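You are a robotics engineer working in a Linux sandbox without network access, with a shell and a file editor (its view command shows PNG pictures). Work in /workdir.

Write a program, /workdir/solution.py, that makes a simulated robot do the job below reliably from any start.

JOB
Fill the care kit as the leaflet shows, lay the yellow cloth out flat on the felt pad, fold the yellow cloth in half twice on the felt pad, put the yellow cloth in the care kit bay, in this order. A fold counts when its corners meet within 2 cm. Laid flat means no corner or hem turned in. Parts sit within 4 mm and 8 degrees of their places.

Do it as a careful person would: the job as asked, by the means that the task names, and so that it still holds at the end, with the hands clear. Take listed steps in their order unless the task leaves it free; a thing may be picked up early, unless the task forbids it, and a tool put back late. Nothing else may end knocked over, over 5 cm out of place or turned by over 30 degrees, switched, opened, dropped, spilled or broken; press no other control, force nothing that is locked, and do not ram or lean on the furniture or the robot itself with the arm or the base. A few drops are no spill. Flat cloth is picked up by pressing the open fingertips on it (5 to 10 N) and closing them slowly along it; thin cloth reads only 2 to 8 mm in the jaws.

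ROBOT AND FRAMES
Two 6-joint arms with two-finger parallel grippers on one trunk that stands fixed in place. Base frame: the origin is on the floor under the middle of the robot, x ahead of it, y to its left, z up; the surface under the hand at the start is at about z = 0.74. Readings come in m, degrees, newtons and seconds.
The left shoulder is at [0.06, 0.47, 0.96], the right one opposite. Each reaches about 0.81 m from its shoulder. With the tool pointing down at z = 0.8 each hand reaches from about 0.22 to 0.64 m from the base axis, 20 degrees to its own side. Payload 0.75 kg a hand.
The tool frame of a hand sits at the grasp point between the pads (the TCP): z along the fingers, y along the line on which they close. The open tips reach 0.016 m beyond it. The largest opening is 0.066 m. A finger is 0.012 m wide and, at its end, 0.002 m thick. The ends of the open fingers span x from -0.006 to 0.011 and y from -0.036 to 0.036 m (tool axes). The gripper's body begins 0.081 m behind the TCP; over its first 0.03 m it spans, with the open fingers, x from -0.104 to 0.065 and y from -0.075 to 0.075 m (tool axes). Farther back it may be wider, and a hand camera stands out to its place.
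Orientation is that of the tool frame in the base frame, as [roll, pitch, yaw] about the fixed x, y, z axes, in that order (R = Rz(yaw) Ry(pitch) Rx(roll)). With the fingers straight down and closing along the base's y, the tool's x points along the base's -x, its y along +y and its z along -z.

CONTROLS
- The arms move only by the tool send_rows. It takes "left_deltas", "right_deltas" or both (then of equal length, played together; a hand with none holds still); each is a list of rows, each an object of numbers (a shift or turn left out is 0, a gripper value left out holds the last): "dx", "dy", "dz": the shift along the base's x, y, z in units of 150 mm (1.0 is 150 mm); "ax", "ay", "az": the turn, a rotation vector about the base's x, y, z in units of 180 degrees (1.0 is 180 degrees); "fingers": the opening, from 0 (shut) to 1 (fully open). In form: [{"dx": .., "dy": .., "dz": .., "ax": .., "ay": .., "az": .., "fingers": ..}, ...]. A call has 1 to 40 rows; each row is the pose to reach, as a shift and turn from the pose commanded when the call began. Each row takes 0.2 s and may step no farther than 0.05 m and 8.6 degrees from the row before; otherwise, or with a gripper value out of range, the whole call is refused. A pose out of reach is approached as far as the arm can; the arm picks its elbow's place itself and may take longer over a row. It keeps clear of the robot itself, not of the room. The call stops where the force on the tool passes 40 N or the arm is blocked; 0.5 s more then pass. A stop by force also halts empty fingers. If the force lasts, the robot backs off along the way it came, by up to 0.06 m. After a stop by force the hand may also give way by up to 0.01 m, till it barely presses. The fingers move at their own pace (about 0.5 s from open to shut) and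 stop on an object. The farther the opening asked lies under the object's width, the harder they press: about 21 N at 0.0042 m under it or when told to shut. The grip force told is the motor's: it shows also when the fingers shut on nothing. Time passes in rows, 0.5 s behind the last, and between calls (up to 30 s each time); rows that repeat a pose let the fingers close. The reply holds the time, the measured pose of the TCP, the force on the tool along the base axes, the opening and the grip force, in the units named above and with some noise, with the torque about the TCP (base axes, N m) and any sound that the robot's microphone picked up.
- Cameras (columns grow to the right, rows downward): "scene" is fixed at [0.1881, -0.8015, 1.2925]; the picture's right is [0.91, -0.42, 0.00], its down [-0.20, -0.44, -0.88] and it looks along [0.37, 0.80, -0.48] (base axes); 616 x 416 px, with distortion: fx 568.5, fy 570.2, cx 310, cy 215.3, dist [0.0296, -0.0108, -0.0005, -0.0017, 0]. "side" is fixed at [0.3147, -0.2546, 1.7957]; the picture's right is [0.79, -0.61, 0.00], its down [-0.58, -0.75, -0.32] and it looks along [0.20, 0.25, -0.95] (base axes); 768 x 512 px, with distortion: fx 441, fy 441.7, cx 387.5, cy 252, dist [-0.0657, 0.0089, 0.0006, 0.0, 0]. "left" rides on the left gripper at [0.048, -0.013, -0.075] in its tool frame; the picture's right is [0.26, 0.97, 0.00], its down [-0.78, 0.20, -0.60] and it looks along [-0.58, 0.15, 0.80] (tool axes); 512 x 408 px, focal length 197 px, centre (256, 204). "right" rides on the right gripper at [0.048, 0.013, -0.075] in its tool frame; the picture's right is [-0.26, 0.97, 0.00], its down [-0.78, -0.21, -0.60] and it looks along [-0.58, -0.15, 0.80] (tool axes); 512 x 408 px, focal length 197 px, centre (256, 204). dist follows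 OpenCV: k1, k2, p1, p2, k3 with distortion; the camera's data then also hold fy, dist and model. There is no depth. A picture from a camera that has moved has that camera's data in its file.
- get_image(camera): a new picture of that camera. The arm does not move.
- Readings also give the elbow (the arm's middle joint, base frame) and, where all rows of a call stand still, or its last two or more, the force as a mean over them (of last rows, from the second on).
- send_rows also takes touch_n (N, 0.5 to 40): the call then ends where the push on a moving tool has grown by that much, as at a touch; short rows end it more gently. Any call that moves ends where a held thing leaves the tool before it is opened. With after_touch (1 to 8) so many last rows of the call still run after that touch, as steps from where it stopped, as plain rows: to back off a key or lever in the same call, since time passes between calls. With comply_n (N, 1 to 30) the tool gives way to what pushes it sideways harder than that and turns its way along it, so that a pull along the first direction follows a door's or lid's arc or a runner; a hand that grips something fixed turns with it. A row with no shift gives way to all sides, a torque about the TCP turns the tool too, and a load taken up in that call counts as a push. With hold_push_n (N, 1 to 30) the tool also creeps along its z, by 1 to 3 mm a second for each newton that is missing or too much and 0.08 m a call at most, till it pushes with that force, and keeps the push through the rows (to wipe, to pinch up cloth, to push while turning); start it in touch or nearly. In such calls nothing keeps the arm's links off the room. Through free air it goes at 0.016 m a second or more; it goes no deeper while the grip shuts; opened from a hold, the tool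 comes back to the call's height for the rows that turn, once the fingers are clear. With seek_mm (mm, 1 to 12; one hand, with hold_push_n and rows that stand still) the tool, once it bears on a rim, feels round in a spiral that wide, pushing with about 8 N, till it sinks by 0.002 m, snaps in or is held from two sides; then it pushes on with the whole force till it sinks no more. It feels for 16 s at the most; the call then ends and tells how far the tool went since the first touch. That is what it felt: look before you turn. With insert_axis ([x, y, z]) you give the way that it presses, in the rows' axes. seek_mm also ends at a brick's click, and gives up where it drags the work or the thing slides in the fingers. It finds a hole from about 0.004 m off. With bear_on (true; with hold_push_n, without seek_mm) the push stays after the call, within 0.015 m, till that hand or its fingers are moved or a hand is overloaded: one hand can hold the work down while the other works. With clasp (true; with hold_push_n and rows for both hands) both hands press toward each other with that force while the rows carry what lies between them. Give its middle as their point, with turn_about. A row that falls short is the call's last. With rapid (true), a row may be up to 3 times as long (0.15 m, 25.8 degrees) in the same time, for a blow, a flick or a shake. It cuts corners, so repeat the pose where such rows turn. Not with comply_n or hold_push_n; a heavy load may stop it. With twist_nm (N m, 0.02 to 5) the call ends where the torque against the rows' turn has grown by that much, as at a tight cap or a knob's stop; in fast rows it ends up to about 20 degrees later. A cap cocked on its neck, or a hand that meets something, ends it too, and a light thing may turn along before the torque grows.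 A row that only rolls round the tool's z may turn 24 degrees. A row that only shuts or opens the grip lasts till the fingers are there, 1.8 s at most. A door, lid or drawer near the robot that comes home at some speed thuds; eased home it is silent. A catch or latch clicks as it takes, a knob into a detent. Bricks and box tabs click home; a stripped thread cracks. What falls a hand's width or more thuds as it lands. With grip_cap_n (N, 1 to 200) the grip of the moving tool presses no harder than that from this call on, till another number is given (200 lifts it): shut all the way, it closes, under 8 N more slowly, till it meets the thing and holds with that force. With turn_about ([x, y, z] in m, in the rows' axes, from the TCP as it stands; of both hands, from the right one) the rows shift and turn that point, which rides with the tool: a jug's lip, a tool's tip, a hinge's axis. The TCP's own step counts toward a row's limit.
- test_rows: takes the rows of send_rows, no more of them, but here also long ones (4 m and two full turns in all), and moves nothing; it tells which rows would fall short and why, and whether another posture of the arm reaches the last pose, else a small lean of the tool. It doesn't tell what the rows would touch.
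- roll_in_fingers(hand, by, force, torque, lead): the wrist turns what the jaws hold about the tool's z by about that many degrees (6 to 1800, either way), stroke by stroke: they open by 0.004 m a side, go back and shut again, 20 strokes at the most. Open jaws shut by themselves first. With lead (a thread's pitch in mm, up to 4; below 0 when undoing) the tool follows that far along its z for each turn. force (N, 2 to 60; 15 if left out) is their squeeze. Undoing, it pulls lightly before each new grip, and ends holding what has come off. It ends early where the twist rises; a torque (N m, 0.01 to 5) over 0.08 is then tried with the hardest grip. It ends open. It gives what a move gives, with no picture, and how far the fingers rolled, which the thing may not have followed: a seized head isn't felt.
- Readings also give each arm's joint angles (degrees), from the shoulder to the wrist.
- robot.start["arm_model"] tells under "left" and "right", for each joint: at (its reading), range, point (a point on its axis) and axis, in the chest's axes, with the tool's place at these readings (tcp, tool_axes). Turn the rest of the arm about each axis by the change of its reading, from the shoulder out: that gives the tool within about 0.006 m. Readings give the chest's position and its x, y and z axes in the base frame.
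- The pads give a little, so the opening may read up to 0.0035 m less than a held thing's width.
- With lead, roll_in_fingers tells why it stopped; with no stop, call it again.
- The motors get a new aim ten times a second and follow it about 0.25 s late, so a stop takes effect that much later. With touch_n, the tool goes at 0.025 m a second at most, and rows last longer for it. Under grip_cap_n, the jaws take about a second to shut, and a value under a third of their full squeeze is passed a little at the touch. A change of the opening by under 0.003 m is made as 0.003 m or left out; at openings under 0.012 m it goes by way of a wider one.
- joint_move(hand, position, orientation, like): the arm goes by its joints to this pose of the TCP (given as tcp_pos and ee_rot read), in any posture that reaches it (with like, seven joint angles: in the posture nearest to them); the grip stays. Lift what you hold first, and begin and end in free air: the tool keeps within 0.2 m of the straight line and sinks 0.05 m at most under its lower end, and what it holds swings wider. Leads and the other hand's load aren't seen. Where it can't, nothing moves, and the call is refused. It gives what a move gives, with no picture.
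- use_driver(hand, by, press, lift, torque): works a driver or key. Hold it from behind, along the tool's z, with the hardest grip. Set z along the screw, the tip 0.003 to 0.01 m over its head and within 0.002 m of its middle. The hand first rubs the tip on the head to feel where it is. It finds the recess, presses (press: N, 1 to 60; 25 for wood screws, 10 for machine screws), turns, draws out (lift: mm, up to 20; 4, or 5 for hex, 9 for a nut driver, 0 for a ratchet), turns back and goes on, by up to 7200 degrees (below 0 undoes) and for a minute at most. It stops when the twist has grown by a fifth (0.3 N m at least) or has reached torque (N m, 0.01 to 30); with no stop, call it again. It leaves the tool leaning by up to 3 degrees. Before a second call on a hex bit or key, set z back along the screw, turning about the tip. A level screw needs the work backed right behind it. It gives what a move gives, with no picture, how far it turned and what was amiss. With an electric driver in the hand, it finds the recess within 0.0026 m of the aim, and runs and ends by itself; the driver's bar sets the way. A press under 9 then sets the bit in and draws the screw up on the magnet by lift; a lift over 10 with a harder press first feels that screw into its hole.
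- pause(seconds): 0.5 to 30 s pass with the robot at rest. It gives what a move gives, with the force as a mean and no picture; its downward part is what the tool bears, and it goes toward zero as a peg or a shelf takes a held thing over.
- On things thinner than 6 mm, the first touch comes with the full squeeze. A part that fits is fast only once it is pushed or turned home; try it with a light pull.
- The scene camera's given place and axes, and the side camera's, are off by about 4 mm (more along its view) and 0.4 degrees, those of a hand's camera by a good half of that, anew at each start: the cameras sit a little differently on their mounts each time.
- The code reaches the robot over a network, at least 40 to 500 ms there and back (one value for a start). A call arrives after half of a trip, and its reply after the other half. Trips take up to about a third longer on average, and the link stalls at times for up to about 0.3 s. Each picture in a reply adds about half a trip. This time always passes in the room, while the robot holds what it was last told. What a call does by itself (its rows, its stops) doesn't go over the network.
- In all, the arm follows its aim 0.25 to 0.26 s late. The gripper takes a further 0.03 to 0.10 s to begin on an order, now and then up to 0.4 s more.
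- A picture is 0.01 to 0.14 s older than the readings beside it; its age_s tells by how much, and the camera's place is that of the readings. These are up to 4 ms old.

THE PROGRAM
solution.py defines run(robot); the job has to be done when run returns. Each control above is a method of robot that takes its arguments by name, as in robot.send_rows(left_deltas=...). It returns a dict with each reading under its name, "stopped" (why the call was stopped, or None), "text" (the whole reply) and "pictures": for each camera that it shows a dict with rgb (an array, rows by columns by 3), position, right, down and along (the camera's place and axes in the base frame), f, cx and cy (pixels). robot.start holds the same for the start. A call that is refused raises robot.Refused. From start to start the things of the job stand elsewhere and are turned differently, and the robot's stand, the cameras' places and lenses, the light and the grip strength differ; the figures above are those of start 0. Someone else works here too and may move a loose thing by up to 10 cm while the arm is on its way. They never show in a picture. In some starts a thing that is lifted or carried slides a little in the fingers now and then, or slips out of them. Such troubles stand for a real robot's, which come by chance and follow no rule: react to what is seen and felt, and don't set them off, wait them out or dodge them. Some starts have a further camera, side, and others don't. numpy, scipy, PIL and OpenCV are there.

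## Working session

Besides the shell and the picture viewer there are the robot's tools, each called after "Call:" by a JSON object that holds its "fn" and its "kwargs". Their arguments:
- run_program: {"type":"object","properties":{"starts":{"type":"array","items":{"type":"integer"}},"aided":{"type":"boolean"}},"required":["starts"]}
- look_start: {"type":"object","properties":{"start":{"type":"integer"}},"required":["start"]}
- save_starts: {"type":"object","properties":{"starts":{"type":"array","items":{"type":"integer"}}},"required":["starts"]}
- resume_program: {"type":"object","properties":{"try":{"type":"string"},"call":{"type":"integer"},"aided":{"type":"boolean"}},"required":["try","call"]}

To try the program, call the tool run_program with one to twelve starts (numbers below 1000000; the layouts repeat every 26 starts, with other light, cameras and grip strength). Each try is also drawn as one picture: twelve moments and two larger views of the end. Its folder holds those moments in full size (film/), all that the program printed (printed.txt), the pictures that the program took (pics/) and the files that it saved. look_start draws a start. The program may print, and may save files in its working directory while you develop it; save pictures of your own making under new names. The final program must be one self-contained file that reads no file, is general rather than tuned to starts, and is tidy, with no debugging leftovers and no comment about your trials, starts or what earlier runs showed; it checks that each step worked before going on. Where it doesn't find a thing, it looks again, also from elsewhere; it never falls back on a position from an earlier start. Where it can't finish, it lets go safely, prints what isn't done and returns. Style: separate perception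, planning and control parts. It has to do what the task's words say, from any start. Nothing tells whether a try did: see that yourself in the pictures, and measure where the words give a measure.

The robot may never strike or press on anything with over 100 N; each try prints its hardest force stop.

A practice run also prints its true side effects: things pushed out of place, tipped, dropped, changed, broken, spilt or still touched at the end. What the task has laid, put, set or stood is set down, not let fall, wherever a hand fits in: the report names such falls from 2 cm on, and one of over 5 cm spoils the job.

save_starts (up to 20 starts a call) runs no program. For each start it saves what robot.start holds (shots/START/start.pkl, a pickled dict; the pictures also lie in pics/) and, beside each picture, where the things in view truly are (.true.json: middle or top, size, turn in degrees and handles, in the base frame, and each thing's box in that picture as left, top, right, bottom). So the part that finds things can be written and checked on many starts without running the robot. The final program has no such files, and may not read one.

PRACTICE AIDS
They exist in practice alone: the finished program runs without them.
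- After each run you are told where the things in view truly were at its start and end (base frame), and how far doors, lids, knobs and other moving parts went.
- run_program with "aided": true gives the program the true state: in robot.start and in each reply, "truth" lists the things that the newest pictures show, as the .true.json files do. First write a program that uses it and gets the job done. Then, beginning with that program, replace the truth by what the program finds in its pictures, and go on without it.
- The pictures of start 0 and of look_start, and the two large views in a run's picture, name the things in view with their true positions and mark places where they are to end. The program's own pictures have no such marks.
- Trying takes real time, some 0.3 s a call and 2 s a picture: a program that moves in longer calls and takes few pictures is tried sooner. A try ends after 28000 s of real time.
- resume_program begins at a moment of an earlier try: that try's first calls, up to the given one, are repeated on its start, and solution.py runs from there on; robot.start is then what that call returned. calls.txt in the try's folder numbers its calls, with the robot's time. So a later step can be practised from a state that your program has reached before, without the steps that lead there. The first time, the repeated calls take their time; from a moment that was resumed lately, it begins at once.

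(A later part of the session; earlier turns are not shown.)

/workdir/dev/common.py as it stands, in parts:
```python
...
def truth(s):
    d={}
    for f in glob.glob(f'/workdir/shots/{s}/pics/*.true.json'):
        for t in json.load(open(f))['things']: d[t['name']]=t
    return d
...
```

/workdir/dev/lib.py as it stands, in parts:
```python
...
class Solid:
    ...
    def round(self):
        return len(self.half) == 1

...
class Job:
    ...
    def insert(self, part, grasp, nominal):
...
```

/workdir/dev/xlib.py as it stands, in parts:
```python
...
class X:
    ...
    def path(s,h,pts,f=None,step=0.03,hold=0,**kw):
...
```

```bash
cd /workdir; sed -n 300,600p dev/src/c_perception.py
```

```text
               "seat": np.r_[np.full(3, 0.25 * DEG), np.full(3, 0.003)]}
    LOOSE = np.array([8 * DEG, 0.03, 0.03])

    def __init__(self, hands, landmarks):
        sizes = [((hand, kind), 6) for hand in hands for kind in self.SPREADS] + [(name, 3) for name in landmarks]
        ends = np.cumsum([size for _, size in sizes])
        self.at = {key: slice(end - size, end) for (key, size), end in zip(sizes, ends)}
        self.state = np.zeros(ends[-1])
        self.doubt = np.diag(np.concatenate([self.SPREADS.get(key[1], self.LOOSE) for key, _ in sizes]) ** 2)

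    def offsets(self, hand):
        return self.state[self.at[hand, "offsets"]] + self.state[self.at[hand, "play"]]

    def seat(self, hand):
        return self.state[self.at[hand, "seat"]]

    def landmark(self, name):
        yaw, x, y = self.state[self.at[name]]
        return upright(x, y, TABLE, yaw)

    def loosen(self, key, spread, kept=1.0):
        at = self.at[key]
        self.state[at] *= kept
        self.doubt[at] *= kept
        self.doubt[:, at] *= kept
        self.doubt[at, at] += np.diag(np.square(spread))

    def place(self, name, pose):
        self.loosen(name, self.LOOSE, kept=0)
        self.state[self.at[name]] = pose.yaw, pose.p[0], pose.p[1]

    def moved(self, hand, angle):
        kept = np.exp(-angle / (40 * DEG))
        self.loosen((hand, "play"), self.SPREADS["play"] * np.sqrt(1 - kept ** 2), kept)

    def effects(self, eye, pose, landmark=None):
        """How each unknown moves a thing in the sight of a hand's camera; without a landmark, the hand itself."""
        axes, points, R, _ = eye.kin.chain(eye.posture)
        J = np.zeros((6, len(self.state)))
        J[:, self.at[eye.hand, "seat"]] = -freedom(pose, R.T, R.T, pivot=eye.camera.p)
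        if landmark:
            joints = -np.vstack([axes.T, np.cross(axes, pose.p - points).T])
            J[:, self.at[eye.hand, "offsets"]] = J[:, self.at[eye.hand, "play"]] = joints
            J[:, self.at[landmark]] = sliding(pose, 1, 1)
        return J

    def basis(self, J):
        return np.linalg.cholesky(J @ self.doubt @ J.T + 1e-12 * np.eye(6))

    def learn(self, J, step, doubt=None):
        gain = self.doubt @ np.linalg.solve(self.basis(J), J).T
        self.state += gain @ step
        if doubt is not None:
            self.doubt -= gain @ (np.eye(6) - doubt) @ gain.T


class Hand:
    """Where a hand and its camera truly are, by its readings and the calibration."""

    def __init__(self, link, hand, calibration):
        start = link.robot.start
        self.link, self.hand, self.calibration = link, hand, calibration
        self.kin = Kinematics(start["arm_model"][hand], np.array(start["chest position"]))
        self.mount = self._read_pose().inverse() @ camera_pose(start["pictures"][hand])
        self.gain, self.seated = None, False
        self.last_look = self.joints

    def _read_pose(self):
        readings = self.link.readings
        rotation = Rotation.from_euler("xyz", readings[self.hand + "_ee_rot"], degrees=True)
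        return Pose(rotation.as_matrix(), np.array(readings[self.hand + "_tcp_pos"]))

    @property
    def joints(self):
        """The joint readings, sharpened by the finer reading of the tool's place."""
        q = np.array(self.link.readings[self.hand + "_joint angles"])[Kinematics.JOINTS] * DEG
        weights = np.repeat([1 / (0.1 * DEG), 1 / 0.00015], 3)
        A = np.vstack([self.kin.jacobian(q) * weights[:, None], np.eye(6) / (0.04 * DEG)])
        b = np.r_[self.kin.forward(q).step_to(self._read_pose()) * weights, np.zeros(6)]
        return q + np.linalg.lstsq(A, b, rcond=None)[0]

    @property
    def offsets(self):
        return self.calibration.offsets(self.hand)

    @property
    def posture(self):
        return self.joints + self.offsets

    @property
    def pose(self):
        return self.kin.forward(self.posture)

    @property
    def seat(self):
        return self.mount.nudged(self.calibration.seat(self.hand))

    @property
    def camera(self):
        return self.pose @ self.seat

    @property
    def gap(self):
        return self.link.readings[self.hand + "_finger_gap"]

    def look(self):
        picture = self.link.picture(self.hand)
        self.calibration.moved(self.hand, np.abs(self.joints - self.last_look).max())
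        self.last_look = self.joints
        if self.gain is None:
            self.gain = table_gain(picture["rgb"])
        view = View(picture, self.camera, self.gain)
        view.hide_fingers(self.pose, self.gap)
        return view

    def register_fingers(self, view):
        """Finds the camera's seat from a picture of the open fingers. Tells whether they were made out."""
        mirror = [1, np.sign(self.mount.p[1]), 1]
        outline = Outline.join([Outline.of_lines(edge * mirror, 0.001) for edge in FINGER_EDGES])
        view.clear[:] = 1
        for last in (False, True):
            J = self.calibration.effects(self, self.pose)
            fit = fit_outline(view, outline, self.pose, self.calibration.basis(J), noise=1.2)
            if fit.support > 0.7:
                self.calibration.learn(J, fit.step, fit.doubt if last else None)
                view.pose = self.camera
        view.hide_fingers(self.pose, self.gap)
        return fit.support > 0.7

    def register(self, view, name, others):
        """Corrects the calibration, and the view's pose with it, by a landmark.

        Tells whether that was where it should be, or None if too little of it is in sight."""
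        before, found = self.calibration.state.copy(), None
        J = self.calibration.effects(self, self.calibration.landmark(name), name)
        rough = np.linalg.norm(self.calibration.basis(J)[3:]) > 0.006
        for stage in ("colours", "outline", "last")[0 if rough else 2:]:
            thing = Thing(SHAPES[name], self.calibration.landmark(name))
            J = self.calibration.effects(self, thing.pose, name)
            basis, (outline, share) = self.calibration.basis(J), visible_outline(view, thing, others)
            if len(outline.points) < 50 or share < (0.4 if rough or name == "pad" else 0):
                break
            if stage == "colours":
                step = climb(lambda R, p, _: colour_match(view, thing.shape, R, p, 3)[0], thing.pose, 1.5 * basis) * 1.5
            elif stage == "outline":
                step = fit_edges(view, outline, thing.pose, basis, seek_edges(view, outline, thing.pose, basis / 2) / 2).step
            else:
                fit = fit_outline(view, outline, thing.pose, basis)
                step, found = fit.step, fit.support > (0.78 if rough else 0.68) and fit.step @ fit.step < 50
                LOG(f"   reg {self.hand} {name} r{int(rough)} sup {fit.support:.2f} n {fit.count} chi {step @ step:.1f}") if not found or step @ step > 12 or fit.support < .8 else 0
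            self.calibration.learn(J, step, fit.doubt if found else None)
            view.pose = self.camera
        if not found:
            self.calibration.state = before
            view.pose = self.camera
        return found


def LOG(*words):
    print(*words, file=open("log.txt", "a"))


class Scene:
    """Where the things are believed to be. `riders` are the parts in the tray, with their poses in its frame."""

    LANDMARKS = ("tray", "pad")
    GROUNDS = ("tray", "pad", "stick block")

    def __init__(self, link, calibration):
        self.link, self.calibration = link, calibration
        self.things, self.riders = {}, {}

    def others(self, *names):
        return [thing for name, thing in self.things.items() if name not in names]

    def put(self, name, pose):
        self.things[name] = Thing(SHAPES[name], pose)

    def _follow_landmarks(self):
        for name in self.things.keys() & self.LANDMARKS:
            self.put(name, self.calibration.landmark(name))
        for name, pose in self.riders.items():
            self.put(name, self.things["tray"].pose @ pose)

    def _expect(self, views, name, covered=True):
        covers = [thing for other, thing in self.things.items() if other not in (name, *self.GROUNDS)]
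        for view in views:
            view.expect([self.things[ground] for ground in self.GROUNDS if ground != name and ground in self.things],
                        covers if covered else [])

    def fixed_view(self):
        picture = self.link.picture("scene")
        return View(picture, camera_pose(picture), table_gain(picture["rgb"]))

    def look(self, hand, held=None):
        """A picture from a hand, its pose corrected by the landmarks in it."""
        view = hand.look()
        if not hand.seated and hand.gap > OPENING - 0.002:
            hand.seated = hand.register_fingers(view)
        load = [Thing(held.shape, hand.pose @ held.pose)] if held else []
        view.registered = {}
        for name in self.LANDMARKS:
            if name in self.things:
                self._expect([view], name)
                view.registered[name] = hand.register(view, name, self.others(name) + load)
        self._follow_landmarks()
        return view

    def find_landmark(self, name, hand, view):
        """Looks for the tray or the pad anywhere in a hand's view. Tells whether it was found."""
        views = [view, self.fixed_view()]
        self._expect(views, name)
        pose = search(views, SHAPES[name], [STANDING], np.arange(-60, 91, 30) * DEG).pose
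        for turn in (0, np.pi, np.pi / 2):
            self.calibration.place(name, pose @ upright(0, 0, 0, turn))
            if hand.register(view, name, self.others(name)):
                self.put(name, pose)
                self._follow_landmarks()
                return True
        return False

    def find(self, name, views):
        """Looks for a loose thing anywhere, standing or lying. Tells whether it was found."""
        self.things.pop(name, None)
        self.riders.pop(name, None)
        shape = SHAPES[name]
        self._expect(views, name)
        rests = [LEAFLET_REST if shape is LEAFLET else STANDING]
        turns = [0] if shape.round or shape is LEAFLET else np.arange(0, 180, 30) * DEG
        found = [search(views, shape, rests, turns)]
        support = [colour_support(views, found[0])]
        LOG(f"   find {name} {found[0].pose.p.round(3)} {np.round(support[0], 1).tolist()}")
        if support[0][0] > 2 and support[0][1] > 150:
            self.things[name] = found[0]
        return name in self.things

    def find_sticks(self, views):
        """Tells the sticks that are not in the tray apart, in the holes of their block."""
        block = self.things["stick block"].pose
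        sticks = [part for part in PARTS if part.swatch and part.name not in self.riders]
        self._expect(views, None, covered=False)
        holes = block.apply(STICK_HOLES)
        scores = np.array([colour_score(views, stick.shape, block.R[None], holes) for stick in sticks])
        for row, hole in zip(*linear_sum_assignment(-scores)):
            self.things.pop(sticks[row].name, None)
            LOG(f"   stick {sticks[row].name} {scores[row].round(1)}")
            if scores[row, hole] > -1:
                self.put(sticks[row].name, Pose(block.R, holes[hole]))

    def refine(self, name, view):
        """Fits a thing anew to a close view. Tells whether it was there."""
        thing, others = self.things[name], self.others(name)
        self._expect([view], name, covered=False)
        turn = 1e-4 if thing.shape.round and thing.pose.R[2, 2] ** 2 > 0.5 else 3 * DEG
        basis = freedom(thing.pose, [UP * turn], np.diag([0.003, 0.003, 0.0003]), thing.middle)
        fits = [fit_outline(view, visible_outline(view, start, others)[0], start.pose, basis)
                for start in (thing, fit_colours([view], thing, basis[:, :3] * 1.5))]
        fit = max(fits, key=lambda fit: fit.support)
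        evidence, pixels = colour_support([view], Thing(thing.shape, fit.pose))
        LOG(f"   refine {[(round(float(f.support), 2), ((f.pose.p - thing.pose.p) * 1000).round(1).tolist()) for f in fits]} n {fit.count} col {evidence:.1f} {pixels:.0f}")
        if evidence < 0.8 or fit.support < 0.3:
            return False
        self.put(name, fit.pose)
        return True

    def fit_held(self, tool, view, held):
        """How a part sits in the fingers, or None if it isn't made out there."""
        x, y, z = tool.R.T
        pose, fits = tool @ held.pose, []
        for turn, shift in ((1 * DEG, 0.001), (5 * DEG, 0.004)):
            basis = freedom(pose, [y * turn, x * 0.6 * DEG, z * 0.6 * DEG], [x * shift, z * shift, y * 0.0005], tool.apply(PADS))
            fits.append(fit_outline(view, visible_outline(view, Thing(held.shape, pose))[0], pose, basis, noise=1.5))
        LOG(f"   held {[(round(float(f.support), 2), (held.pose.step_to(tool.inverse() @ f.pose) * [57, 57, 57, 1000, 1000, 1000]).round(1).tolist()) for f in fits]} n {fits[0].count}")
        fit = fits[int(fits[1].support > fits[0].support + 0.08)]
        return Thing(held.shape, tool.inverse() @ fit.pose) if fit.support > 0.2 else None
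```

```bash
cd /workdir; cat dev/src/d_planning.py dev/src/e_control.py dev/src/f_job.py
```

```text
# ======================================================================================
# Planning: clearances, grasps and places to look from
# ======================================================================================

CLEAR_HEIGHT = TABLE + 0.115      # over everything on the table but the leaflet


def _wireframe(corners, spacing):
    """Points on all lines between corners."""
    points = [np.linspace(a, b, int(np.linalg.norm(b - a) / spacing) + 2) for a, b in itertools.combinations(corners, 2)]
    points = np.vstack(points)
    return points[np.unique(np.round(points / spacing), axis=0, return_index=True)[1]]


FINGER_POINTS = np.vstack([FINGER[0], _wireframe(FINGER[0], 0.005), _wireframe(FINGER[1][:6], 0.012)])
BODY_POINTS = np.vstack([_wireframe(np.array(list(itertools.product(*box.T))), 0.022) for box in GRIPPER]
                        + [list(itertools.product(*box.T)) for box in GRIPPER])


def finger_points(gap):
    return np.vstack([(FINGER_POINTS + [0, gap / 2, 0]) * [1, side, 1] for side in (1, -1)])


def room(points, things):
    """How far points are from the table and the things."""
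    free = points[..., 2] - TABLE
    for thing in things:
        near = np.linalg.norm(points - thing.middle, axis=-1) < thing.shape.extent + 0.07
        free[near] = np.minimum(free[near], thing.distance(points[near]))
    return np.minimum(free, 0.07)


def clearance(kin, postures, gap, things, target=None):
    """For each posture, how far the arm keeps from the things. The fingers may be close to the target."""
    _, joints, R, tcp = kin.chain(postures)
    around = [*things, target] if target else things
    fingers = room(finger_points(gap) @ R.swapaxes(-1, -2) + tcp[:, None], things).min(1)
    body = room(BODY_POINTS @ R.swapaxes(-1, -2) + tcp[:, None], around).min(1)
    forearm = room(np.linspace(joints[:, 2], joints[:, 3], 8, axis=1), around).min(1) - FOREARM_RADIUS
    return np.min([fingers, body - 0.004, forearm], axis=0)


def lowest(pose, gap=OPENING, held=None):
    """The height of the lowest point of the gripper and of a thing that it holds."""
    points = [finger_points(gap), BODY_POINTS] + ([held.pose.apply(held.shape.corners)] if held else [])
    return pose.apply(np.vstack(points))[:, 2].min()


def aloft(pose, held=None):
    """The pose raised till the hand can travel over everything."""
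    return pose.raised(max(0.0, CLEAR_HEIGHT - lowest(pose, held=held)))


def workable(kin, R, p):
    """For many poses: the handier posture, and how awkward it is (infinite where there is none)."""
    options, span = kin.postures(R, p)
    strain = (np.abs(options[..., 3]) / (70 * DEG)) ** 2 + (np.abs(options[..., 5]) / (140 * DEG)) ** 4
    strain += np.maximum(0, 30 - np.abs(options[..., 4]) / DEG) / 10
    strain += (np.maximum(0, span - 0.57)[..., None] / 0.016) ** 2
    strain[~kin.within_limits(options) | (span > kin.REACH)[..., None] | (np.abs(options[..., 4]) < 10 * DEG)] = np.inf
    choice = np.argmin(strain, axis=-1)
    rows = np.arange(len(choice))
    return options[rows, choice], strain[rows, choice]


@dataclass
class Grasp:
    """A way to hold a part. Grasps of the same `hold` sit alike on the part, but for its symmetry."""

    arm: object
    hold: tuple
    tool: Pose
    posture: np.ndarray
    width: float
    gap: float
    cost: float


def grasps(arm, part, pose, things, spares):
    """All ways in which an arm can hold a part at a pose, the fingers open beyond it by one of the spares."""
    azimuths = range(0, 360, 10 if part.shape.round else 90)
    ways = np.array(list(itertools.product(azimuths, range(0, 91, 5), part.grips)))
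    R = pose.R @ tool_rotation(ways[:, 0] * DEG, ways[:, 1] * DEG)
    p = pose.apply(UP * ways[:, 2:]) - R @ PADS
    postures, costs = workable(arm.kin, R, p)
    raised, raised_costs = workable(arm.kin, R, p + UP * 0.08)
    costs += (np.maximum(0, np.abs(ways[:, 1] - 15) - 8) / 24) ** 2 + 20 * (ways[:, 2] - part.grips[0])
    usable = np.isfinite(costs + raised_costs) & (np.abs(raised - postures).max(1) < 50 * DEG) & (np.abs(R[:, 2, 1]) < 0.2)
    widths = np.round([part.width(azimuth * DEG, height) for azimuth, _, height in ways], 4)
    found = []
    for width in set(widths[usable]):
        left = np.flatnonzero(usable & (widths == width))
        for rank, spare in enumerate(spares):
            gap = min(width + spare, OPENING)
            free = clearance(arm.kin, postures[left], gap, things, Thing(part.shape, pose)) if len(left) else np.zeros(0)
            fits = free > (0.0012 if spare == spares[-1] else 0.003)
            for i, space in zip(left[fits], free[fits]):
                facing = round(ways[i, 0] % (part.symmetry / DEG)) if part.symmetry else 0
                cost = costs[i] + max(0, 0.010 - space) / 0.006 + rank + 15 * width
                found.append(Grasp(arm, (arm.hand, facing, *ways[i, 1:]), Pose(R[i], p[i]), postures[i], width, gap, cost))
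            left = left[~fits]
    return found


def pair_up(picks, places):
    """The cheapest pick and place that hold the part in the same way, as (cost, pick, place), or None."""
    picks, places = ({grasp.hold: grasp for grasp in sorted(options, key=lambda grasp: -grasp.cost)}
                     for options in (picks, places))
    pairs = [(picks[hold].cost + places[hold].cost, picks[hold], places[hold]) for hold in picks.keys() & places.keys()]
    return min(pairs, key=lambda pair: pair[0], default=None)


PICK_SPARE, PLACE_SPARE = (0.022, 0.010), (0.014, 0.005)


def plan_carry(arms, part, start, goal, things):
    """The next carry of a part toward its goal, as (pick, place, the pose that it is set down in).

    Where no one grasp does for both ends, the part is first stood on a free spot of the table."""
    picks = [grasp for arm in arms for grasp in grasps(arm, part, start, things, PICK_SPARE)]
    places = [grasp for arm in arms for grasp in grasps(arm, part, goal, things, PLACE_SPARE)]
    if not picks or not places:
        return None
    direct = pair_up(picks, places)
    if direct and direct[0] < 16:
        return direct[1], direct[2], goal
    plans = [(direct[0] - 6, direct[1], direct[2], goal)] if direct else []
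    first, second = (min(options, key=lambda grasp: grasp.cost).arm for options in (picks, places))
    spots = np.array(list(itertools.product(np.arange(0.30, 0.68, 0.02), np.arange(-0.46, 0.46, 0.02), [TABLE + 0.002])))
    space = np.min([thing.distance(spots) for thing in things], axis=0) - part.shape.radius
    stretch = np.max([np.linalg.norm(spots - arm.kin.shoulder, axis=1) for arm in (first, second)], axis=0)
    merit = np.where(space > 0.015, np.minimum(space, 0.07) - np.maximum(stretch, 0.55), -np.inf)
    for _ in range(4):
        spot = spots[np.argmax(merit)]
        merit[np.linalg.norm(spots - spot, axis=1) < 0.05] = -np.inf
        for yaw in np.arange(0, max(part.symmetry, 0.1), 22.5 * DEG):
            relay = upright(spot[0], spot[1], TABLE, yaw)
            there = pair_up(picks, grasps(first, part, relay, things, PICK_SPARE))
            onward = there and pair_up(grasps(second, part, relay, things, PICK_SPARE), places)
            if onward:
                plans.append((there[0] + onward[0], there[1], there[2], relay))
    return min(plans, key=lambda plan: plan[0])[1:] if plans else None


def hover_pose(kin, grasp, things):
    """Where to wait before a grasp: over it, and drawn back as far as lets the camera see the part."""
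    for back in (0.04, 0.03, 0.02, 0.01):
        pose = grasp.tool.shifted(UP * (0.03 + 0.04 - back) - back * grasp.tool.R[:, 2])
        posture = kin.inverse(pose, grasp.posture)
        if posture is not None and clearance(kin, posture[None], grasp.gap, things)[0] > 0.006:
            return pose
    return grasp.tool.raised(0.06)


def viewpoint(arm, target, distance, turn=0.0, lean=5 * DEG, things=()):
    """A posture, near the wished one, whose camera sees a target over the fingers."""
    outward = target - arm.kin.shoulder
    ways = np.array(list(itertools.product(np.arange(-120, 121, 10) * DEG, np.arange(-20, 71, 5) * DEG,
                                           distance * np.array([0.8, 0.9, 1, 1.15, 1.3, 1.6, 2]))))
    R = tool_rotation(np.arctan2(outward[1], outward[0]) + ways[:, 0], ways[:, 1])
    sight = arm.mount.R @ unit([0, -0.45, 1])
    p = target - R @ arm.mount.p - (R @ sight) * ways[:, 2:]
    postures, costs = workable(arm.kin, R, p)
    costs = 0.3 * costs + ((ways[:, 0] - turn) / 0.4) ** 2 + ((ways[:, 1] - lean) / 0.25) ** 2
    costs += (np.log(ways[:, 2] / distance) / 0.15) ** 2
    for i in np.argsort(costs)[:np.isfinite(costs).sum()]:
        if lowest(Pose(R[i], p[i])) > CLEAR_HEIGHT and clearance(arm.kin, postures[i:i + 1], OPENING, things)[0] > 0.025:
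            return postures[i]
    return None


def route(kin, start, end, things, held=None):
    """The postures to swing through so that the arm, and what it holds, stay clear of the things."""
    def free(a, b):
        postures = np.linspace(a, b, int(np.abs(b - a).max() / (4 * DEG)) + 3)
        space = clearance(kin, postures, OPENING, things)
        if held:
            _, _, R, tcp = kin.chain(postures)
            load = held.pose.apply(held.shape.corners[::3]) @ R.swapaxes(-1, -2) + tcp[:, None]
            space = np.minimum(space, room(load, things).min(1))
        return space.min() - min(0.015, space[0] - 0.002, space[-1] - 0.002)

    if free(start, end) >= 0:
        return [end]
    lifts = itertools.product(np.arange(0, 31, 6) * DEG, np.arange(-20, 21, 10) * DEG)
    vias = [(start + end) / 2 + [0, -shoulder, elbow, 0, 0, 0] for shoulder, elbow in lifts]
    vias = [via for via in vias if kin.within_limits(via) and via[2] > kin.crook + 15 * DEG]
    return [max(vias, key=lambda via: min(0, free(start, via), free(via, end))), end]


# ======================================================================================
# Control: one arm, moved to true poses in spite of its soft joints and their friction
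# ======================================================================================


class Interrupted(Exception):
    """The robot ended a motion early."""


class Link:
    """The robot's controls, with its newest readings."""

    def __init__(self, robot):
        self.robot = robot
        self.readings = robot.start

    def call(self, control, **arguments):
        self.readings = getattr(self.robot, control)(**arguments)
        return self.readings["stopped"]

    def picture(self, camera):
        return self.robot.get_image(camera=camera)["pictures"][camera]


class Arm(Hand):
    """Moves a hand. `aim` is the commanded posture, which leads the true one by sag and friction."""

    SAG = np.array([0, 0.175, 0.155, 1.1, 0.6, 0]) * DEG              # per N m of the links' weight
    GIVE = np.array([0.175, 0.175, 0.155, 1.1, 0.6, 1.1]) * DEG       # per N m of load
    FRICTION = np.array([0.15, 0.11, 0.36, 0.17, 0.18, 0.13]) * DEG
    LOADED_FRICTION = np.array([0, 0.11, 0, 0, 0, 0]) * DEG           # per N m of the links' weight
    NEGLIGIBLE = np.array([0.04, 0.05, 0.06, 0.15, 0.15, 0.2]) * DEG

    def __init__(self, link, hand, calibration):
        super().__init__(link, hand, calibration)
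        self.aim = None

    def _lead(self, posture, way, push=None):
        """The command under which the joints come to rest at a posture, pushing with a force at the tips."""
        torque = -self.kin.gravity_torque(posture)
        friction = self.FRICTION + self.LOADED_FRICTION * np.abs(torque)
        aim = posture - self.offsets + self.SAG * torque + way * friction
        if push is not None:
            aim = aim + self.GIVE * (self.kin.jacobian(posture)[3:].T @ push)
        return aim

    def swing(self, posture):
        """Goes by the joints to a posture, through free air."""
        aim = self._lead(posture, np.sign(posture - self.posture))
        pose = self.kin.forward(aim)
        self.aim = None
        stopped = self.link.call(
            "joint_move", hand=self.hand, position=pose.p.tolist(), like=np.insert(aim / DEG, 2, 0).tolist(),
            orientation=Rotation.from_matrix(pose.R).as_euler("xyz", degrees=True).tolist())
        if stopped:
            raise Interrupted(stopped)
        self.aim = aim

    def _send(self, aims, gaps=None):
        """Sends commanded postures as rows, with rows put in where a step is too long."""
        if self.aim is None:
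            self.swing(self.posture)
        rows, last = [], self.aim
        for aim, gap in zip(aims, gaps or itertools.repeat(None)):
            step = self.kin.forward(last).step_to(self.kin.forward(aim))
            count = int(max(np.linalg.norm(step[:3]) / (7.5 * DEG), np.linalg.norm(step[3:]) / 0.044)) + 1
            rows += [(between, gap) for between in np.linspace(last, aim, count + 1)[1:]]
            last = aim
        for first in range(0, len(rows), 40):
            origin, self.aim, deltas = self.kin.forward(self.aim), None, []
            for aim, gap in rows[first:first + 40]:
                step = origin.step_to(self.kin.forward(aim)) / np.repeat([np.pi, 0.15], 3)
                deltas.append(dict(zip(["ax", "ay", "az", "dx", "dy", "dz"], step.tolist())))
                if gap is not None:
                    deltas[-1]["fingers"] = float(np.clip(gap / OPENING, 0, 1))
            stopped = self.link.call("send_rows", **{self.hand + "_deltas": deltas})
            if stopped:
                raise Interrupted(stopped)
            self.aim = aim

    def follow(self, postures, push=None, gap=None):
        """Passes through postures, one a row. Each moving joint is led by its friction, and eased at the end."""
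        aims, resting = [], self.posture
        for posture in postures:
            moving = np.abs(posture - resting) > self.NEGLIGIBLE
            aims.append(self._lead(posture, np.sign(posture - resting) * moving, push))
            resting = np.where(moving, posture, resting)
        aims += [aims[-1]] + ([self._lead(resting, 0)] if push is None else [])
        self._send(aims, [gap] * len(aims))

    def line(self, poses, pace):
        """The postures along straight lines through poses, at most `pace` apart."""
        postures, start, near = [], self.pose, self.posture
        for end in poses:
            step = start.step_to(end)
            count = int(max(np.linalg.norm(step[3:]) / pace, np.linalg.norm(step[:3]) / (6 * DEG))) + 1
            for share in np.arange(1, count + 1) / count:
                near = self.kin.inverse(start.nudged(step * share), near, reach=0.6035, margin=1.5 * DEG)
                if near is None:
                    raise Interrupted("a pose on the way is out of reach")
                postures.append(near)
            start = end
        return postures

    def glide(self, *poses, pace=0.025, push=None, gap=None):
        self.follow(self.line(poses, pace), push, gap)

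    def settle(self, pose, point, tolerance=0.0006, tries=3):
        """Edges up on a pose, by the three big joints, till a point of the tool is where that pose puts it."""
        for _ in range(tries):
            now = self.pose.apply(point)
            miss = pose.apply(point) - now
            if np.hypot(*miss[:2]) < tolerance and abs(miss[2]) < 2.5 * tolerance:
                break
            axes, points, _, _ = self.kin.chain(self.posture)
            levers = np.vstack([np.cross(axes, now - points)[:3].T, 0.02 * np.eye(3)])
            change = np.linalg.lstsq(levers, np.r_[miss, 0, 0, 0], rcond=None)[0]
            self.follow([self.posture + np.r_[change, 0, 0, 0]])

    def grip(self, gap):
        """Sets the opening, with the arm at ease."""
        self._send([self._lead(self.posture, 0)] * 2, [None, gap])


# ======================================================================================
# The job
# ======================================================================================


class Mishap(Exception):
    """A step did not work out."""


class Job:
    def __init__(self, robot):
        self.link = Link(robot)
        self.calibration = Calibration(("left", "right"), Scene.LANDMARKS)
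        self.left, self.right = self.arms = [Arm(self.link, hand, self.calibration) for hand in ("left", "right")]
        self.scene = Scene(self.link, self.calibration)
        self.parked = set()
        self.held = None

    # ---- getting about

    def park(self, arm):
        if arm not in self.parked:
            pose = Pose(tool_rotation(0, 15 * DEG), np.array([0.38, arm.kin.shoulder[1], 1.0]))
            for posture in route(arm.kin, arm.posture, arm.kin.inverse(pose, Kinematics.EASY), self.scene.others()):
                arm.swing(posture)
            self.parked.add(arm)

    def travel(self, arm, posture):
        self.park(self.left if arm is self.right else self.right)
        self.parked.discard(arm)
        for stop in route(arm.kin, arm.posture, posture, self.scene.others(), self.held):
            arm.swing(stop)

    def look_at(self, arm, target, distance, turn=0, lean=5):
        posture = viewpoint(arm, np.array(target), distance, turn * DEG, lean * DEG, self.scene.others())
        if posture is None:
            raise Mishap("there is no place to look from")
        self.travel(arm, posture)
        arm.grip(OPENING)
        return self.scene.look(arm)

    # ---- the survey

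    def find_landmark(self, name, arm, targets):
        for target in targets:
            if self.scene.find_landmark(name, arm, self.look_at(arm, [*target, TABLE], 0.38)):
                return self.scene.things[name].pose.p
        raise Mishap(f"the {name} is not found")

    def survey(self):
        """Finds the things, and calibrates each arm by views of them from unlike postures."""
        tray = self.find_landmark("tray", self.right, [(0.53, -0.08), (0.5, 0.1), (0.55, -0.3)])
        for view in ((0.28, 60, 0), (0.30, -50, 20), (0.33, 0, 40)):
            self.look_at(self.right, tray, *view)
        for view in ((0.32, 0, 15), (0.30, -40, 35)):
            self.look_at(self.left, tray, *view)
        pad = self.find_landmark("pad", self.left, [(0.55, tray[1] + 0.32), (0.55, 0.4), (0.5, 0.15)])
        views = [self.look_at(self.left, pad, *view) for view in ((0.30, 60, 0), (0.30, -60, 10), (0.33, 20, 30))]
        views += self.overview()
        self.scene.find("leaflet", views)
        views = views[3:]
        for name in ["stick block"] + [part.name for part in PARTS if not part.swatch]:
            self.scene.find(name, views)
        self.scene.find_sticks(views)

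    def overview(self):
        x, y, _ = self.scene.things["tray"].pose.p
        return [self.look_at(self.right, [x + ahead, y + aside, TABLE], 0.30, turn, 5)
                for ahead, aside, turn in ((-0.07, -0.2, 0), (0.1, -0.15, 50), (0.15, -0.22, 0))]

    # ---- the parts

    def pick(self, part, grasp):
        arm, planned = grasp.arm, self.scene.things[part.name].pose
        held = Thing(part.shape, grasp.tool.inverse() @ planned)
        hover = hover_pose(arm.kin, grasp, self.scene.others())
        arm.grip(grasp.gap)
        self.travel(arm, arm.kin.inverse(aloft(hover), grasp.posture, reach=0.6035))
        arm.glide(hover)
        if not self.scene.refine(part.name, self.scene.look(arm)):
            raise Mishap(f"the {part.name} is no longer where it was")
        tool = self.scene.things[part.name].pose @ held.pose.inverse()
        arm.glide(tool.raised(0.02), tool, pace=0.015)
        arm.settle(tool, PADS, tolerance=0.0008, tries=2)
        arm.grip(0)
        miss = tool.step_to(arm.pose)
        miss = np.r_[(tool.R.T @ miss[:3]) * [1, 1, 0], (tool.R.T @ miss[3:]) * [1, 0, 1]]
        held = Thing(part.shape, Pose(rot_exp(miss[:3]), miss[3:]).inverse() @ held.pose)
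        del self.scene.things[part.name]
        LOG(f"  gripped {arm.gap * 1000:.1f} of {grasp.width * 1000:.1f}")
        self.held = held
        arm.glide(arm.pose.raised(0.02), pace=0.007)
        self.check_hold(arm, grasp.width)

    def check_hold(self, arm, width):
        if abs(arm.gap - width + 0.0015) > 0.004:
            self.held = None
            raise Mishap("the part is not in the fingers")
        held = self.scene.fit_held(arm.pose, self.scene.look(arm, self.held), self.held)
        if held is None:
            raise Mishap("the part is not made out in the fingers")
        self.held = held

    def insert(self, part, grasp, nominal):
        arm = grasp.arm
        seat = self.scene.things["tray"].pose.inverse() @ grasp.tool @ nominal
        depth = TRAY_HEIGHT - part.pocket.bottom

        def tool(height):
            return (self.scene.things["tray"].pose @ seat).raised(depth + height) @ self.held.pose.inverse()

        arm.glide(aloft(arm.pose, self.held))
        self.travel(arm, arm.kin.inverse(aloft(tool(0), self.held), grasp.posture, reach=0.6035))
        arm.glide(tool(0.02))
        self.check_hold(arm, grasp.width)
        for attempt in range(9):
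            arm.glide(tool(0.004), pace=0.01)
            self.check_hold(arm, grasp.width)
            aside = 0.0013 * heading_vector(2.4 * attempt) * (attempt > 1)
            arm.settle(tool(0.003).shifted(aside), self.held.pose.p)
            LOG("  before", self.foot(arm, seat) - [0, 0, 1000 * depth])
            arm.glide(tool(-0.0055).shifted(aside), pace=0.004)
            LOG("  down", self.foot(arm, seat) - [0, 0, 1000 * depth])
            if self.foot(arm, seat)[2] < 1000 * depth - 2:
                arm.glide(tool(-depth - 0.0005), pace=0.004)
                LOG("  floor", self.foot(arm, seat))
                if self.foot(arm, seat)[2] < 3.5:
                    break
        self.calibration.loosen("tray", [0.2 * DEG, 0.0007, 0.0007])
        arm.grip(grasp.gap)
        self.held = None
        self.scene.riders[part.name] = seat
        arm.glide(arm.pose.raised(0.02), pace=0.007)
        arm.glide(aloft(arm.pose))
        self.scene.look(arm)

    def foot(self, arm, seat):
        return ((self.scene.things["tray"].pose.local((arm.pose @ self.held.pose).p) - seat.p) * 1000).round(1)

    def bring(self, part):
        start = self.scene.things[part.name].pose
        goal = self.scene.things["tray"].pose @ part.seat
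        pick, place, pose = plan_carry(self.arms, part, start, goal, self.scene.others(part.name))
        LOG(part.name, pick.hold, round(pick.cost, 1), round(place.cost, 1), pose is goal)
        self.pick(part, pick)
        self.insert(part, place, pick.tool.inverse() @ start)
```

```bash
cd /workdir; cat dev/rec.py dev/dbg.py dev/common.py dev/y.py dev/sh.py; ls runs | tail -40
```

```text
"""recording wrapper round the robot (development only)"""
import pickle,time,numpy as np
MODEL=pickle.load(open('/workdir/shots/0/start.pkl','rb'))['arm_model']
class Rec:
    def __init__(s,robot):
        s._r=robot; s.Refused=robot.Refused; s.start=robot.start; s.log=[]; s.n=0; s.truth={}; s.last={k:v for k,v in robot.start.items() if k!='pictures'}; s.t0=time.time(); s.tag=''
        s._t(robot.start)
    def _t(s,r):
        for t in r.get('truth') or []: s.truth[t['name']]=t
    def __getattr__(s,name):
        f=getattr(s._r,name)
        def g(**kw):
            s.n+=1; r=f(**kw); s._t(r)
            if name=='get_image':
                c=kw['camera']; s.log.append(dict(cam=c,pic=r['pictures'][c],read=s.last,truth=dict(s.truth),tag=s.tag,n=s.n))
            else: s.last={k:v for k,v in r.items() if k not in('pictures','truth')}
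            return r
        return g
    def done(s,**extra):
        pickle.dump(dict(start=s.start,log=s.log,**extra),open('log.pkl','wb')); print('real',round(time.time()-s.t0),'sim',s.last['clock'],'calls',s.n,'pics',len(s.log))
"""records every edge fit for later viewing (development only)"""
import lib,pickle,numpy as np,sys
FITS=[]; _f=lib.fit_outline
def fit_outline(view,outline,pose,basis,*a,**k):
    r=_f(view,outline,pose,basis,*a,**k)
    if not hasattr(view,'u8'): view.u8=np.clip(view.rgb,0,255).astype(np.uint8)
    FITS.append(dict(who=sys._getframe(1).f_code.co_name,im=view.u8,pts=view.project(r.pose.apply(outline.points)).astype(np.float32),sup=r.support,cam=view.pose,pose=r.pose,start=pose,basis=basis,clear=view.clear>0))
    return r
lib.fit_outline=fit_outline
def dump(): pickle.dump(FITS,open('fits.pkl','wb'))
CASES=[]
def name_of(shape): return [n for n,s in lib.SHAPES.items() if s is shape][0]
def pack(view): return dict(rgb=view.rgb.astype(np.float16),cam=view.pose,clear=view.clear>0)
_r=lib.Scene.refine; _h=lib.Scene.fit_held
def refine(s,name,view,*a,**k):
    c=dict(kind='refine',name=name,things={n:t.pose for n,t in s.things.items()},**pack(view)); r=_r(s,name,view,*a,**k); c['out']=s.things[name].pose if name in s.things else None; CASES.append(c); return r
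def fit_held(s,tool,view,held):
    r=_h(s,tool,view,held); CASES.append(dict(kind='held',name=name_of(held.shape),tool=tool,held=held.pose,out=r and r.pose,things={n:t.pose for n,t in s.things.items()},**pack(view))); return r
lib.Scene.refine=refine; lib.Scene.fit_held=fit_held
def dump(): pickle.dump(FITS,open('fits.pkl','wb')); pickle.dump(CASES,open('cases.pkl','wb'))
import pickle, json, numpy as np, cv2, glob, os
def load(s):
    return pickle.load(open(f'/workdir/shots/{s}/start.pkl','rb'))
def truth(s):
    d={}
    for f in glob.glob(f'/workdir/shots/{s}/pics/*.true.json'):
        for t in json.load(open(f))['things']: d[t['name']]=t
    return d
def save(name,rgb): cv2.imwrite(f'/workdir/view/{name}.png',cv2.cvtColor(np.ascontiguousarray(rgb),cv2.COLOR_RGB2BGR))
def sheet(ims,cols,size=None):
    if size: ims=[cv2.resize(i,size,interpolation=cv2.INTER_AREA) for i in ims]
    h=max(i.shape[0] for i in ims); w=max(i.shape[1] for i in ims)
    rows=(len(ims)+cols-1)//cols
    out=np.zeros((rows*h,cols*w,3),np.uint8)
    for k,i in enumerate(ims):
        if i.ndim==2: i=np.dstack([i]*3)
        out[(k//cols)*h:(k//cols)*h+i.shape[0],(k%cols)*w:(k%cols)*w+i.shape[1]]=i
    return out
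"""second experiment helper (development only)"""
import sys; sys.path.insert(0,'/workdir/dev'); sys.path.insert(0,'/workdir/dev/src')
from xlib import *
from a_geometry import *
import pickle
MODEL=pickle.load(open('/workdir/shots/0/start.pkl','rb'))['arm_model']
class Y(X):
    def __init__(s,robot):
        super().__init__(robot); s.K={h:Kinematics(MODEL[h],np.array([0,0,.96])) for h in('left','right')}
    def q(s,h): return np.delete(np.array(s.last[h+'_joint angles']),2)*DEG
    def j(s,h,p,psi,th,wait=True):
        P=Pose(tool_rotation(psi*DEG,th*DEG),np.array(p,float)); t=s.K[h].inverse(P,s.q(h),.6)
        if t is None: print('unreachable',h,p,psi,th); return
        s.jm(h,P.p,P.R,np.insert(np.degrees(t),2,0).tolist())
        if wait: s.last=s.r.pause(seconds=0.5)
    def cloth(s,*cams,tag=''):
        e=s.snap(*cams,tag=tag)
        for t in e.get('truth') or []:
            if t['name']=='yellow cloth': print(tag,t['own_corners'],'top',t['top_z'],'open',t['lies_open']); return t
    def az(s,h,p): d=np.array(p[:2])-s.K[h].shoulder[:2]; return np.degrees(np.arctan2(d[1],d[0]))
    def lean(s,h,p,psi=None,least=0):
        psi=s.az(h,p) if psi is None else psi
        for th in range(least,95,3):
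            if s.K[h].postures(tool_rotation(psi*DEG,th*DEG),np.array(p))[1]<.588: return th
        return 90
    def R(s,h,p,psi=None,least=0):
        psi=s.az(h,p) if psi is None else psi
        return tool_rotation(psi*DEG,s.lean(h,p,psi,least)*DEG)
    def pinch(s,h,xy,psi=None,th=None,f=.6,z=.744,push=6):
        psi=s.az(h,xy) if psi is None else psi
        th=s.lean(h,[*xy,.80],psi) if th is None else th
        R=tool_rotation(psi*DEG,th*DEG); p=np.array([*xy,z])-R@[.004,0,.016]
        s.grip(h,f); s.j(h,p+[0,0,.05],psi,th,wait=False); s.go(h,p,step=.02,hold=1)
        rows=[{'fingers':float(f)}]*3+[{'fingers':float(v)} for v in np.linspace(f,0,9)[1:]]+[{'fingers':0.}]*2
        s.last=s.r.send_rows(**{h+'_deltas':rows},hold_push_n=push,insert_axis=[0,0,-1]); print('pinch',np.round(xy,3),round(psi),th,'gap',s.last[h+'_finger_gap'],'z',round(s.pose(h)[0][2]-p[2],4))
        s.cmd[h]=s.pose(h)
    def carry(s,h,pts,step=.02,psi=None,least=0,**kw):
        P=[]
        for p in pts:
            R=s.R(h,p,psi,least); P.append((np.array(p)-R@[.004,0,.016],R))
        s.path(h,P,step=step,**kw)
    def release(s,h):
        s.grip(h,.5,n=2); s.rel(h,[0,0,.06]); 
    def away(s,h='left'): s.j(h,[.33,.47,1.0],0,0,wait=False)
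import sys; from common import *
L=pickle.load(open(sorted(glob.glob('/workdir/runs/*/log.pkl'))[-1] if sys.argv[1]=='last' else glob.glob(f'/workdir/runs/{sys.argv[1]}*/log.pkl')[0],'rb'))
cams=sys.argv[2].split(','); cols=int(sys.argv[3]); sz=int(sys.argv[4]) if len(sys.argv)>4 else 400
def crop(c,p):
    if c in('left','right'): return p['rgb']
    R=np.array([p['right'],p['down'],p['along']]); q=R@(np.array([.53,.215,.76 if c=='side' else .85])-p['position']); u=q[:2]/q[2]*p['f']+[p['cx'],p['cy']]; w=.3*p['f']/q[2]
    return cv2.getRectSubPix(p['rgb'],(int(2*w),int(1.6*w)),tuple(map(float,u)))
ims=[]
for i,e in enumerate(L):
    for c in cams:
        if c in e['pics']:
            im=cv2.resize(crop(c,e['pics'][c]),(sz,int(sz*.8)),interpolation=cv2.INTER_CUBIC); cv2.putText(im,f"{i} {e['tag']}",(4,14),0,.45,(255,0,0),1); ims.append(im)
save('a',sheet(ims,cols))
003_start0
005_start5
006_start5
007_start1
007_start2
007_start3
008_start2
009_start5
010_start0
011_start0
012_start0
013_start0
014_start0
015_start0
015_start13
015_start18
015_start19
015_start22
015_start3
015_start7
015_start9
016_start0
017_start0
018_start13
018_start18
018_start3
018_start7
018_start9
019_start7
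020_start7
021_start1
021_start15
022_start1
023_start15
023_start17
023_start25
023_start6
```

View /workdir/start0/pics/000_side.png

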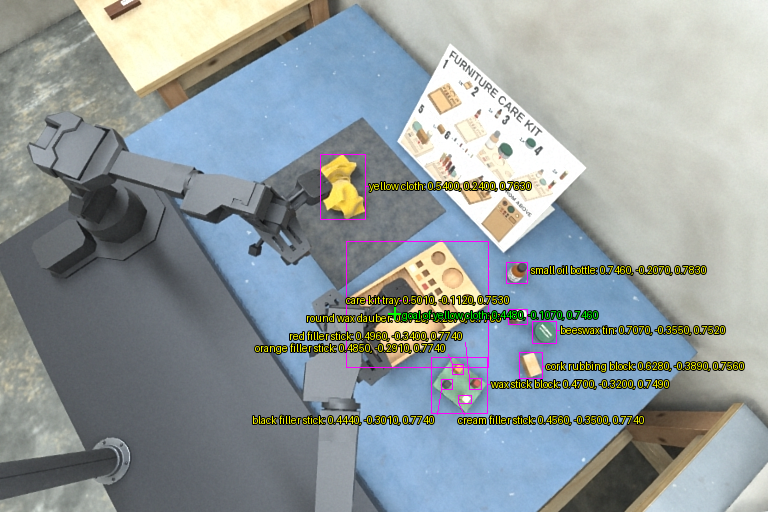

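```bash
cd /workdir; python -c "
import sys; sys.path.insert(0,'dev')
from common import *
t=truth(0)
for n in ('yellow cloth','felt pad','care kit bay','care kit tray'): print(t[n])
print(list(t))
"; cat dev/xlib.py | head -60; ls runs/023_start6 runs/023_start6/film
```

```text
{'name': 'yellow cloth', 'centre': [0.54, 0.24, 0.763], 'corners': [[0.48, 0.21, 0.769], [0.56, 0.159, 0.744], [0.612, 0.332, 0.748], [0.536, 0.326, 0.748]], 'top_z': 0.796, 'own_corners': [[0.505, 0.229, 0.744], [0.56, 0.159, 0.744], [0.48, 0.21, 0.769], [0.612, 0.332, 0.748]], 'lies_open': 0.2, 'box': [248, 178, 315, 229]}
{'name': 'felt pad', 'top': [0.555, 0.215, 0.743], 'size': [0.37, 0.35], 'yaw': -90.0}
{'name': 'care kit bay', 'top': [0.448, -0.107, 0.746], 'size': [0.174, 0.174], 'yaw': -95.0}
{'name': 'care kit tray', 'centre': [0.501, -0.112, 0.753], 'size': [0.192, 0.3, 0.026], 'yaw': -95.0, 'tilt': 0, 'foot_top_z': [0.74, 0.766], 'box': [0, 4, 177, 169]}
['care kit tray', 'small oil bottle', 'beeswax tin', 'round wax dauber', 'cork rubbing block', 'cream filler stick', 'orange filler stick', 'red filler stick', 'black filler stick', 'yellow cloth', 'felt pad', 'care kit bay', 'wax stick block']
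"""experiment helpers (development only)"""
import numpy as np, pickle, time
from scipy.spatial.transform import Rotation as Rot
def toolR(psi,theta):
    t=np.radians(theta)
    R=np.array([[-np.cos(t),0,np.sin(t)],[0,1,0],[-np.sin(t),0,-np.cos(t)]])
    return Rot.from_euler('z',psi,degrees=True).as_matrix()@R
def rpy(R): return Rot.from_matrix(R).as_euler('xyz',degrees=True).tolist()
def fromrpy(e): return Rot.from_euler('xyz',e,degrees=True).as_matrix()
class X:
    def __init__(s,robot):
        s.r=robot; s.last=robot.start; s.log=[]; s.cmd={}
        if 'left_tcp_pos' not in s.last: s.last=robot.pause(seconds=0.5)
        for h in('left','right'): s.cmd[h]=s.pose(h)
    def pose(s,h): return np.array(s.last[h+'_tcp_pos']),fromrpy(s.last[h+'_ee_rot'])
    def jm(s,h,p,R,like=None):
        kw={'like':like} if like is not None else {}
        try: s.last=s.r.joint_move(hand=h,position=list(map(float,p)),orientation=rpy(R),**kw)
        except s.r.Refused as e: print('refused',p,e); return False
        s.cmd[h]=(np.array(p,float),R); return True
    def path(s,h,pts,f=None,step=0.03,hold=0,**kw):
        p0,R0=s.cmd[h]; rows=[]; a,A=p0,R0
        for p,R in pts:
            p=np.array(p,float); R=A if R is None else R
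            w=Rot.from_matrix(R@A.T).as_rotvec()
            n=int(max(1,np.ceil(np.linalg.norm(p-a)/step),np.ceil(np.degrees(np.linalg.norm(w))/7)))
            for i in range(1,n+1):
                d=(a+(p-a)*i/n-p0)/0.15; v=(Rot.from_rotvec(w*i/n)*Rot.from_matrix(A@R0.T)).as_rotvec()/np.pi
                rows.append(dict(dx=d[0],dy=d[1],dz=d[2],ax=v[0],ay=v[1],az=v[2]))
            a,A=p,R
        rows+= [dict(rows[-1]) for _ in range(hold)]
        rows=[{k:float(v) for k,v in r.items()} for r in rows]
        if f is not None:
            for r in rows: r['fingers']=f
        s.last=s.r.send_rows(**{h+'_deltas':rows},**kw)
        s.cmd[h]=(a,A)
        if s.last['stopped']: print('STOP',s.last['stopped']); s.cmd[h]=s.pose(h)
        return s.last
    def go(s,h,p,R=None,**kw): return s.path(h,[(p,R)],**kw)
    def rel(s,h,d,**kw): return s.go(h,s.cmd[h][0]+np.array(d),**kw)
    def grip(s,h,f,n=1,**kw):
        s.last=s.r.send_rows(**{h+'_deltas':[{'fingers':float(f)}]*n},**kw); return s.last
    def snap(s,*cams,tag=''):
        e={'tag':tag,'read':{k:v for k,v in s.last.items() if k not in('pictures','truth')},'pics':{},'cmd':dict(s.cmd)}
        for c in cams:
            r=s.r.get_image(camera=c); e['pics'][c]=r['pictures'][c]; e['truth']=r.get('truth')
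        s.log.append(e); return e
    def show(s,h,tag=''):
        l=s.last; print(tag,'t',l['clock'],'p',l[h+'_tcp_pos'],'cmd',s.cmd[h][0].round(4),'rot',l[h+'_ee_rot'],'F',l[h+'_contact_force'],'gap',l[h+'_finger_gap'],l[h+'_finger_force'],'q',l[h+'_joint angles'])
    def done(s): pickle.dump(s.log,open('log.pkl','wb'))
runs/023_start6:
calls.txt
cases.pkl
film
film.png
fits.pkl
log.pkl
log.txt
pics
printed.txt
solution.py

runs/023_start6/film:
00_0s.png
01_12s.png
02_30s.png
03_49s.png
04_71s.png
05_91s.png
06_109s.png
07_132s.png
08_158s.png
09_187s.png
10_222s.png
11_252s.png
```

```bash
cd /workdir; head -20 runs/023_start6/calls.txt; wc -l runs/023_start6/calls.txt; tail -3 runs/023_start6/calls.txt; cat runs/023_start6/printed.txt | tail -5; ls runs/022_start1; python - <<'E'
import sys; sys.path.insert(0,'dev')
from common import *
for s in range(26):
    t=truth(s); c=t['yellow cloth']; p=np.array(t['felt pad']['top'])
    print(s,p[:2],t['felt pad']['yaw'],((np.array(c['own_corners'])-p)*1000).round().astype(int).tolist(),c['lies_open'],t['care kit bay']['top'][:2])
E
```

```text
1 2.0 s joint_move
2 3.7 s joint_move
3 4.9 s send_rows
4 5.3 s get_image
5 6.3 s get_image
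6 10.0 s joint_move
7 11.2 s send_rows
8 11.6 s get_image
9 14.5 s joint_move
10 15.9 s send_rows
11 16.2 s get_image
12 18.5 s joint_move
13 19.8 s send_rows
14 20.1 s get_image
15 22.2 s joint_move
16 24.6 s joint_move
17 25.9 s send_rows
18 26.3 s get_image
19 29.2 s joint_move
20 30.5 s send_rows
154 runs/023_start6/calls.txt
152 247.7 s send_rows
153 248.1 s get_image
154 250.9 s send_rows
           ~~~~~~~~~~~~^^
Refused: it found no way there; nothing moved
real 278 sim 250.9 calls 155 pics 39
calls.txt
film
film.png
log.pkl
out.pkl
pics
printed.txt
solution.py
0 [0.555 0.215] -90.0 [[-50, 14, 1], [5, -56, 1], [-75, -5, 26], [57, 117, 5]] 0.2 [0.448, -0.107]
1 [0.555 0.165] -90.0 [[-50, 14, 1], [5, -56, 1], [-75, -5, 26], [57, 117, 5]] 0.2 [0.453, -0.143]
2 [0.555 0.265] -90.0 [[-50, 14, 1], [5, -56, 1], [-75, -5, 26], [57, 117, 5]] 0.2 [0.439, -0.07]
3 [0.555 0.365] -90.0 [[-50, 14, 1], [5, -56, 1], [-75, -5, 26], [57, 117, 5]] 0.2 [0.521, 0.035]
4 [0.555 0.265] -90.0 [[-50, 14, 1], [5, -56, 1], [-75, -5, 26], [57, 117, 5]] 0.2 [0.425, -0.077]
5 [0.555 0.215] -90.0 [[-50, 14, 1], [5, -56, 1], [-75, -5, 26], [57, 117, 5]] 0.2 [0.464, -0.092]
6 [0.555 0.165] -90.0 [[-50, 14, 1], [5, -56, 1], [-75, -5, 26], [57, 117, 5]] 0.2 [0.491, -0.154]
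7 [0.555 0.165] -90.0 [[-50, 14, 1], [5, -56, 1], [-75, -5, 26], [57, 117, 5]] 0.2 [0.457, -0.16]
8 [0.555 0.265] -90.0 [[-50, 14, 1], [5, -56, 1], [-75, -5, 26], [57, 117, 5]] 0.2 [0.447, -0.07]
9 [0.555 0.365] -90.0 [[-50, 14, 1], [5, -56, 1], [-75, -5, 26], [57, 117, 5]] 0.2 [0.438, 0.056]
10 [0.555 0.265] -90.0 [[-50, 14, 1], [5, -56, 1], [-75, -5, 26], [57, 117, 5]] 0.2 [0.428, -0.044]
11 [0.555 0.215] -90.0 [[-50, 14, 1], [5, -56, 1], [-75, -5, 26], [57, 117, 5]] 0.2 [0.453, -0.126]
12 [0.555 0.215] -90.0 [[-50, 14, 1], [5, -56, 1], [-75, -5, 26], [57, 117, 5]] 0.2 [0.503, -0.105]
13 [0.605 0.215] -90.0 [[-50, 14, 1], [5, -56, 1], [-75, -5, 26], [57, 117, 5]] 0.2 [0.508, -0.122]
14 [0.555 0.265] -90.0 [[-50, 14, 1], [5, -56, 1], [-75, -5, 26], [57, 117, 5]] 0.2 [0.435, -0.038]
15 [0.555 0.165] -90.0 [[-50, 14, 1], [5, -56, 1], [-75, -5, 26], [57, 117, 5]] 0.2 [0.452, -0.17]
16 [0.555 0.265] -90.0 [[-50, 14, 1], [5, -56, 1], [-75, -5, 26], [57, 117, 5]] 0.2 [0.461, -0.066]
17 [0.555 0.165] -90.0 [[-50, 14, 1], [5, -56, 1], [-75, -5, 26], [57, 117, 5]] 0.2 [0.474, -0.152]Traceback (most recent call last):
  File "<stdin>", line 4, in <module>
KeyError: 'felt pad'
```

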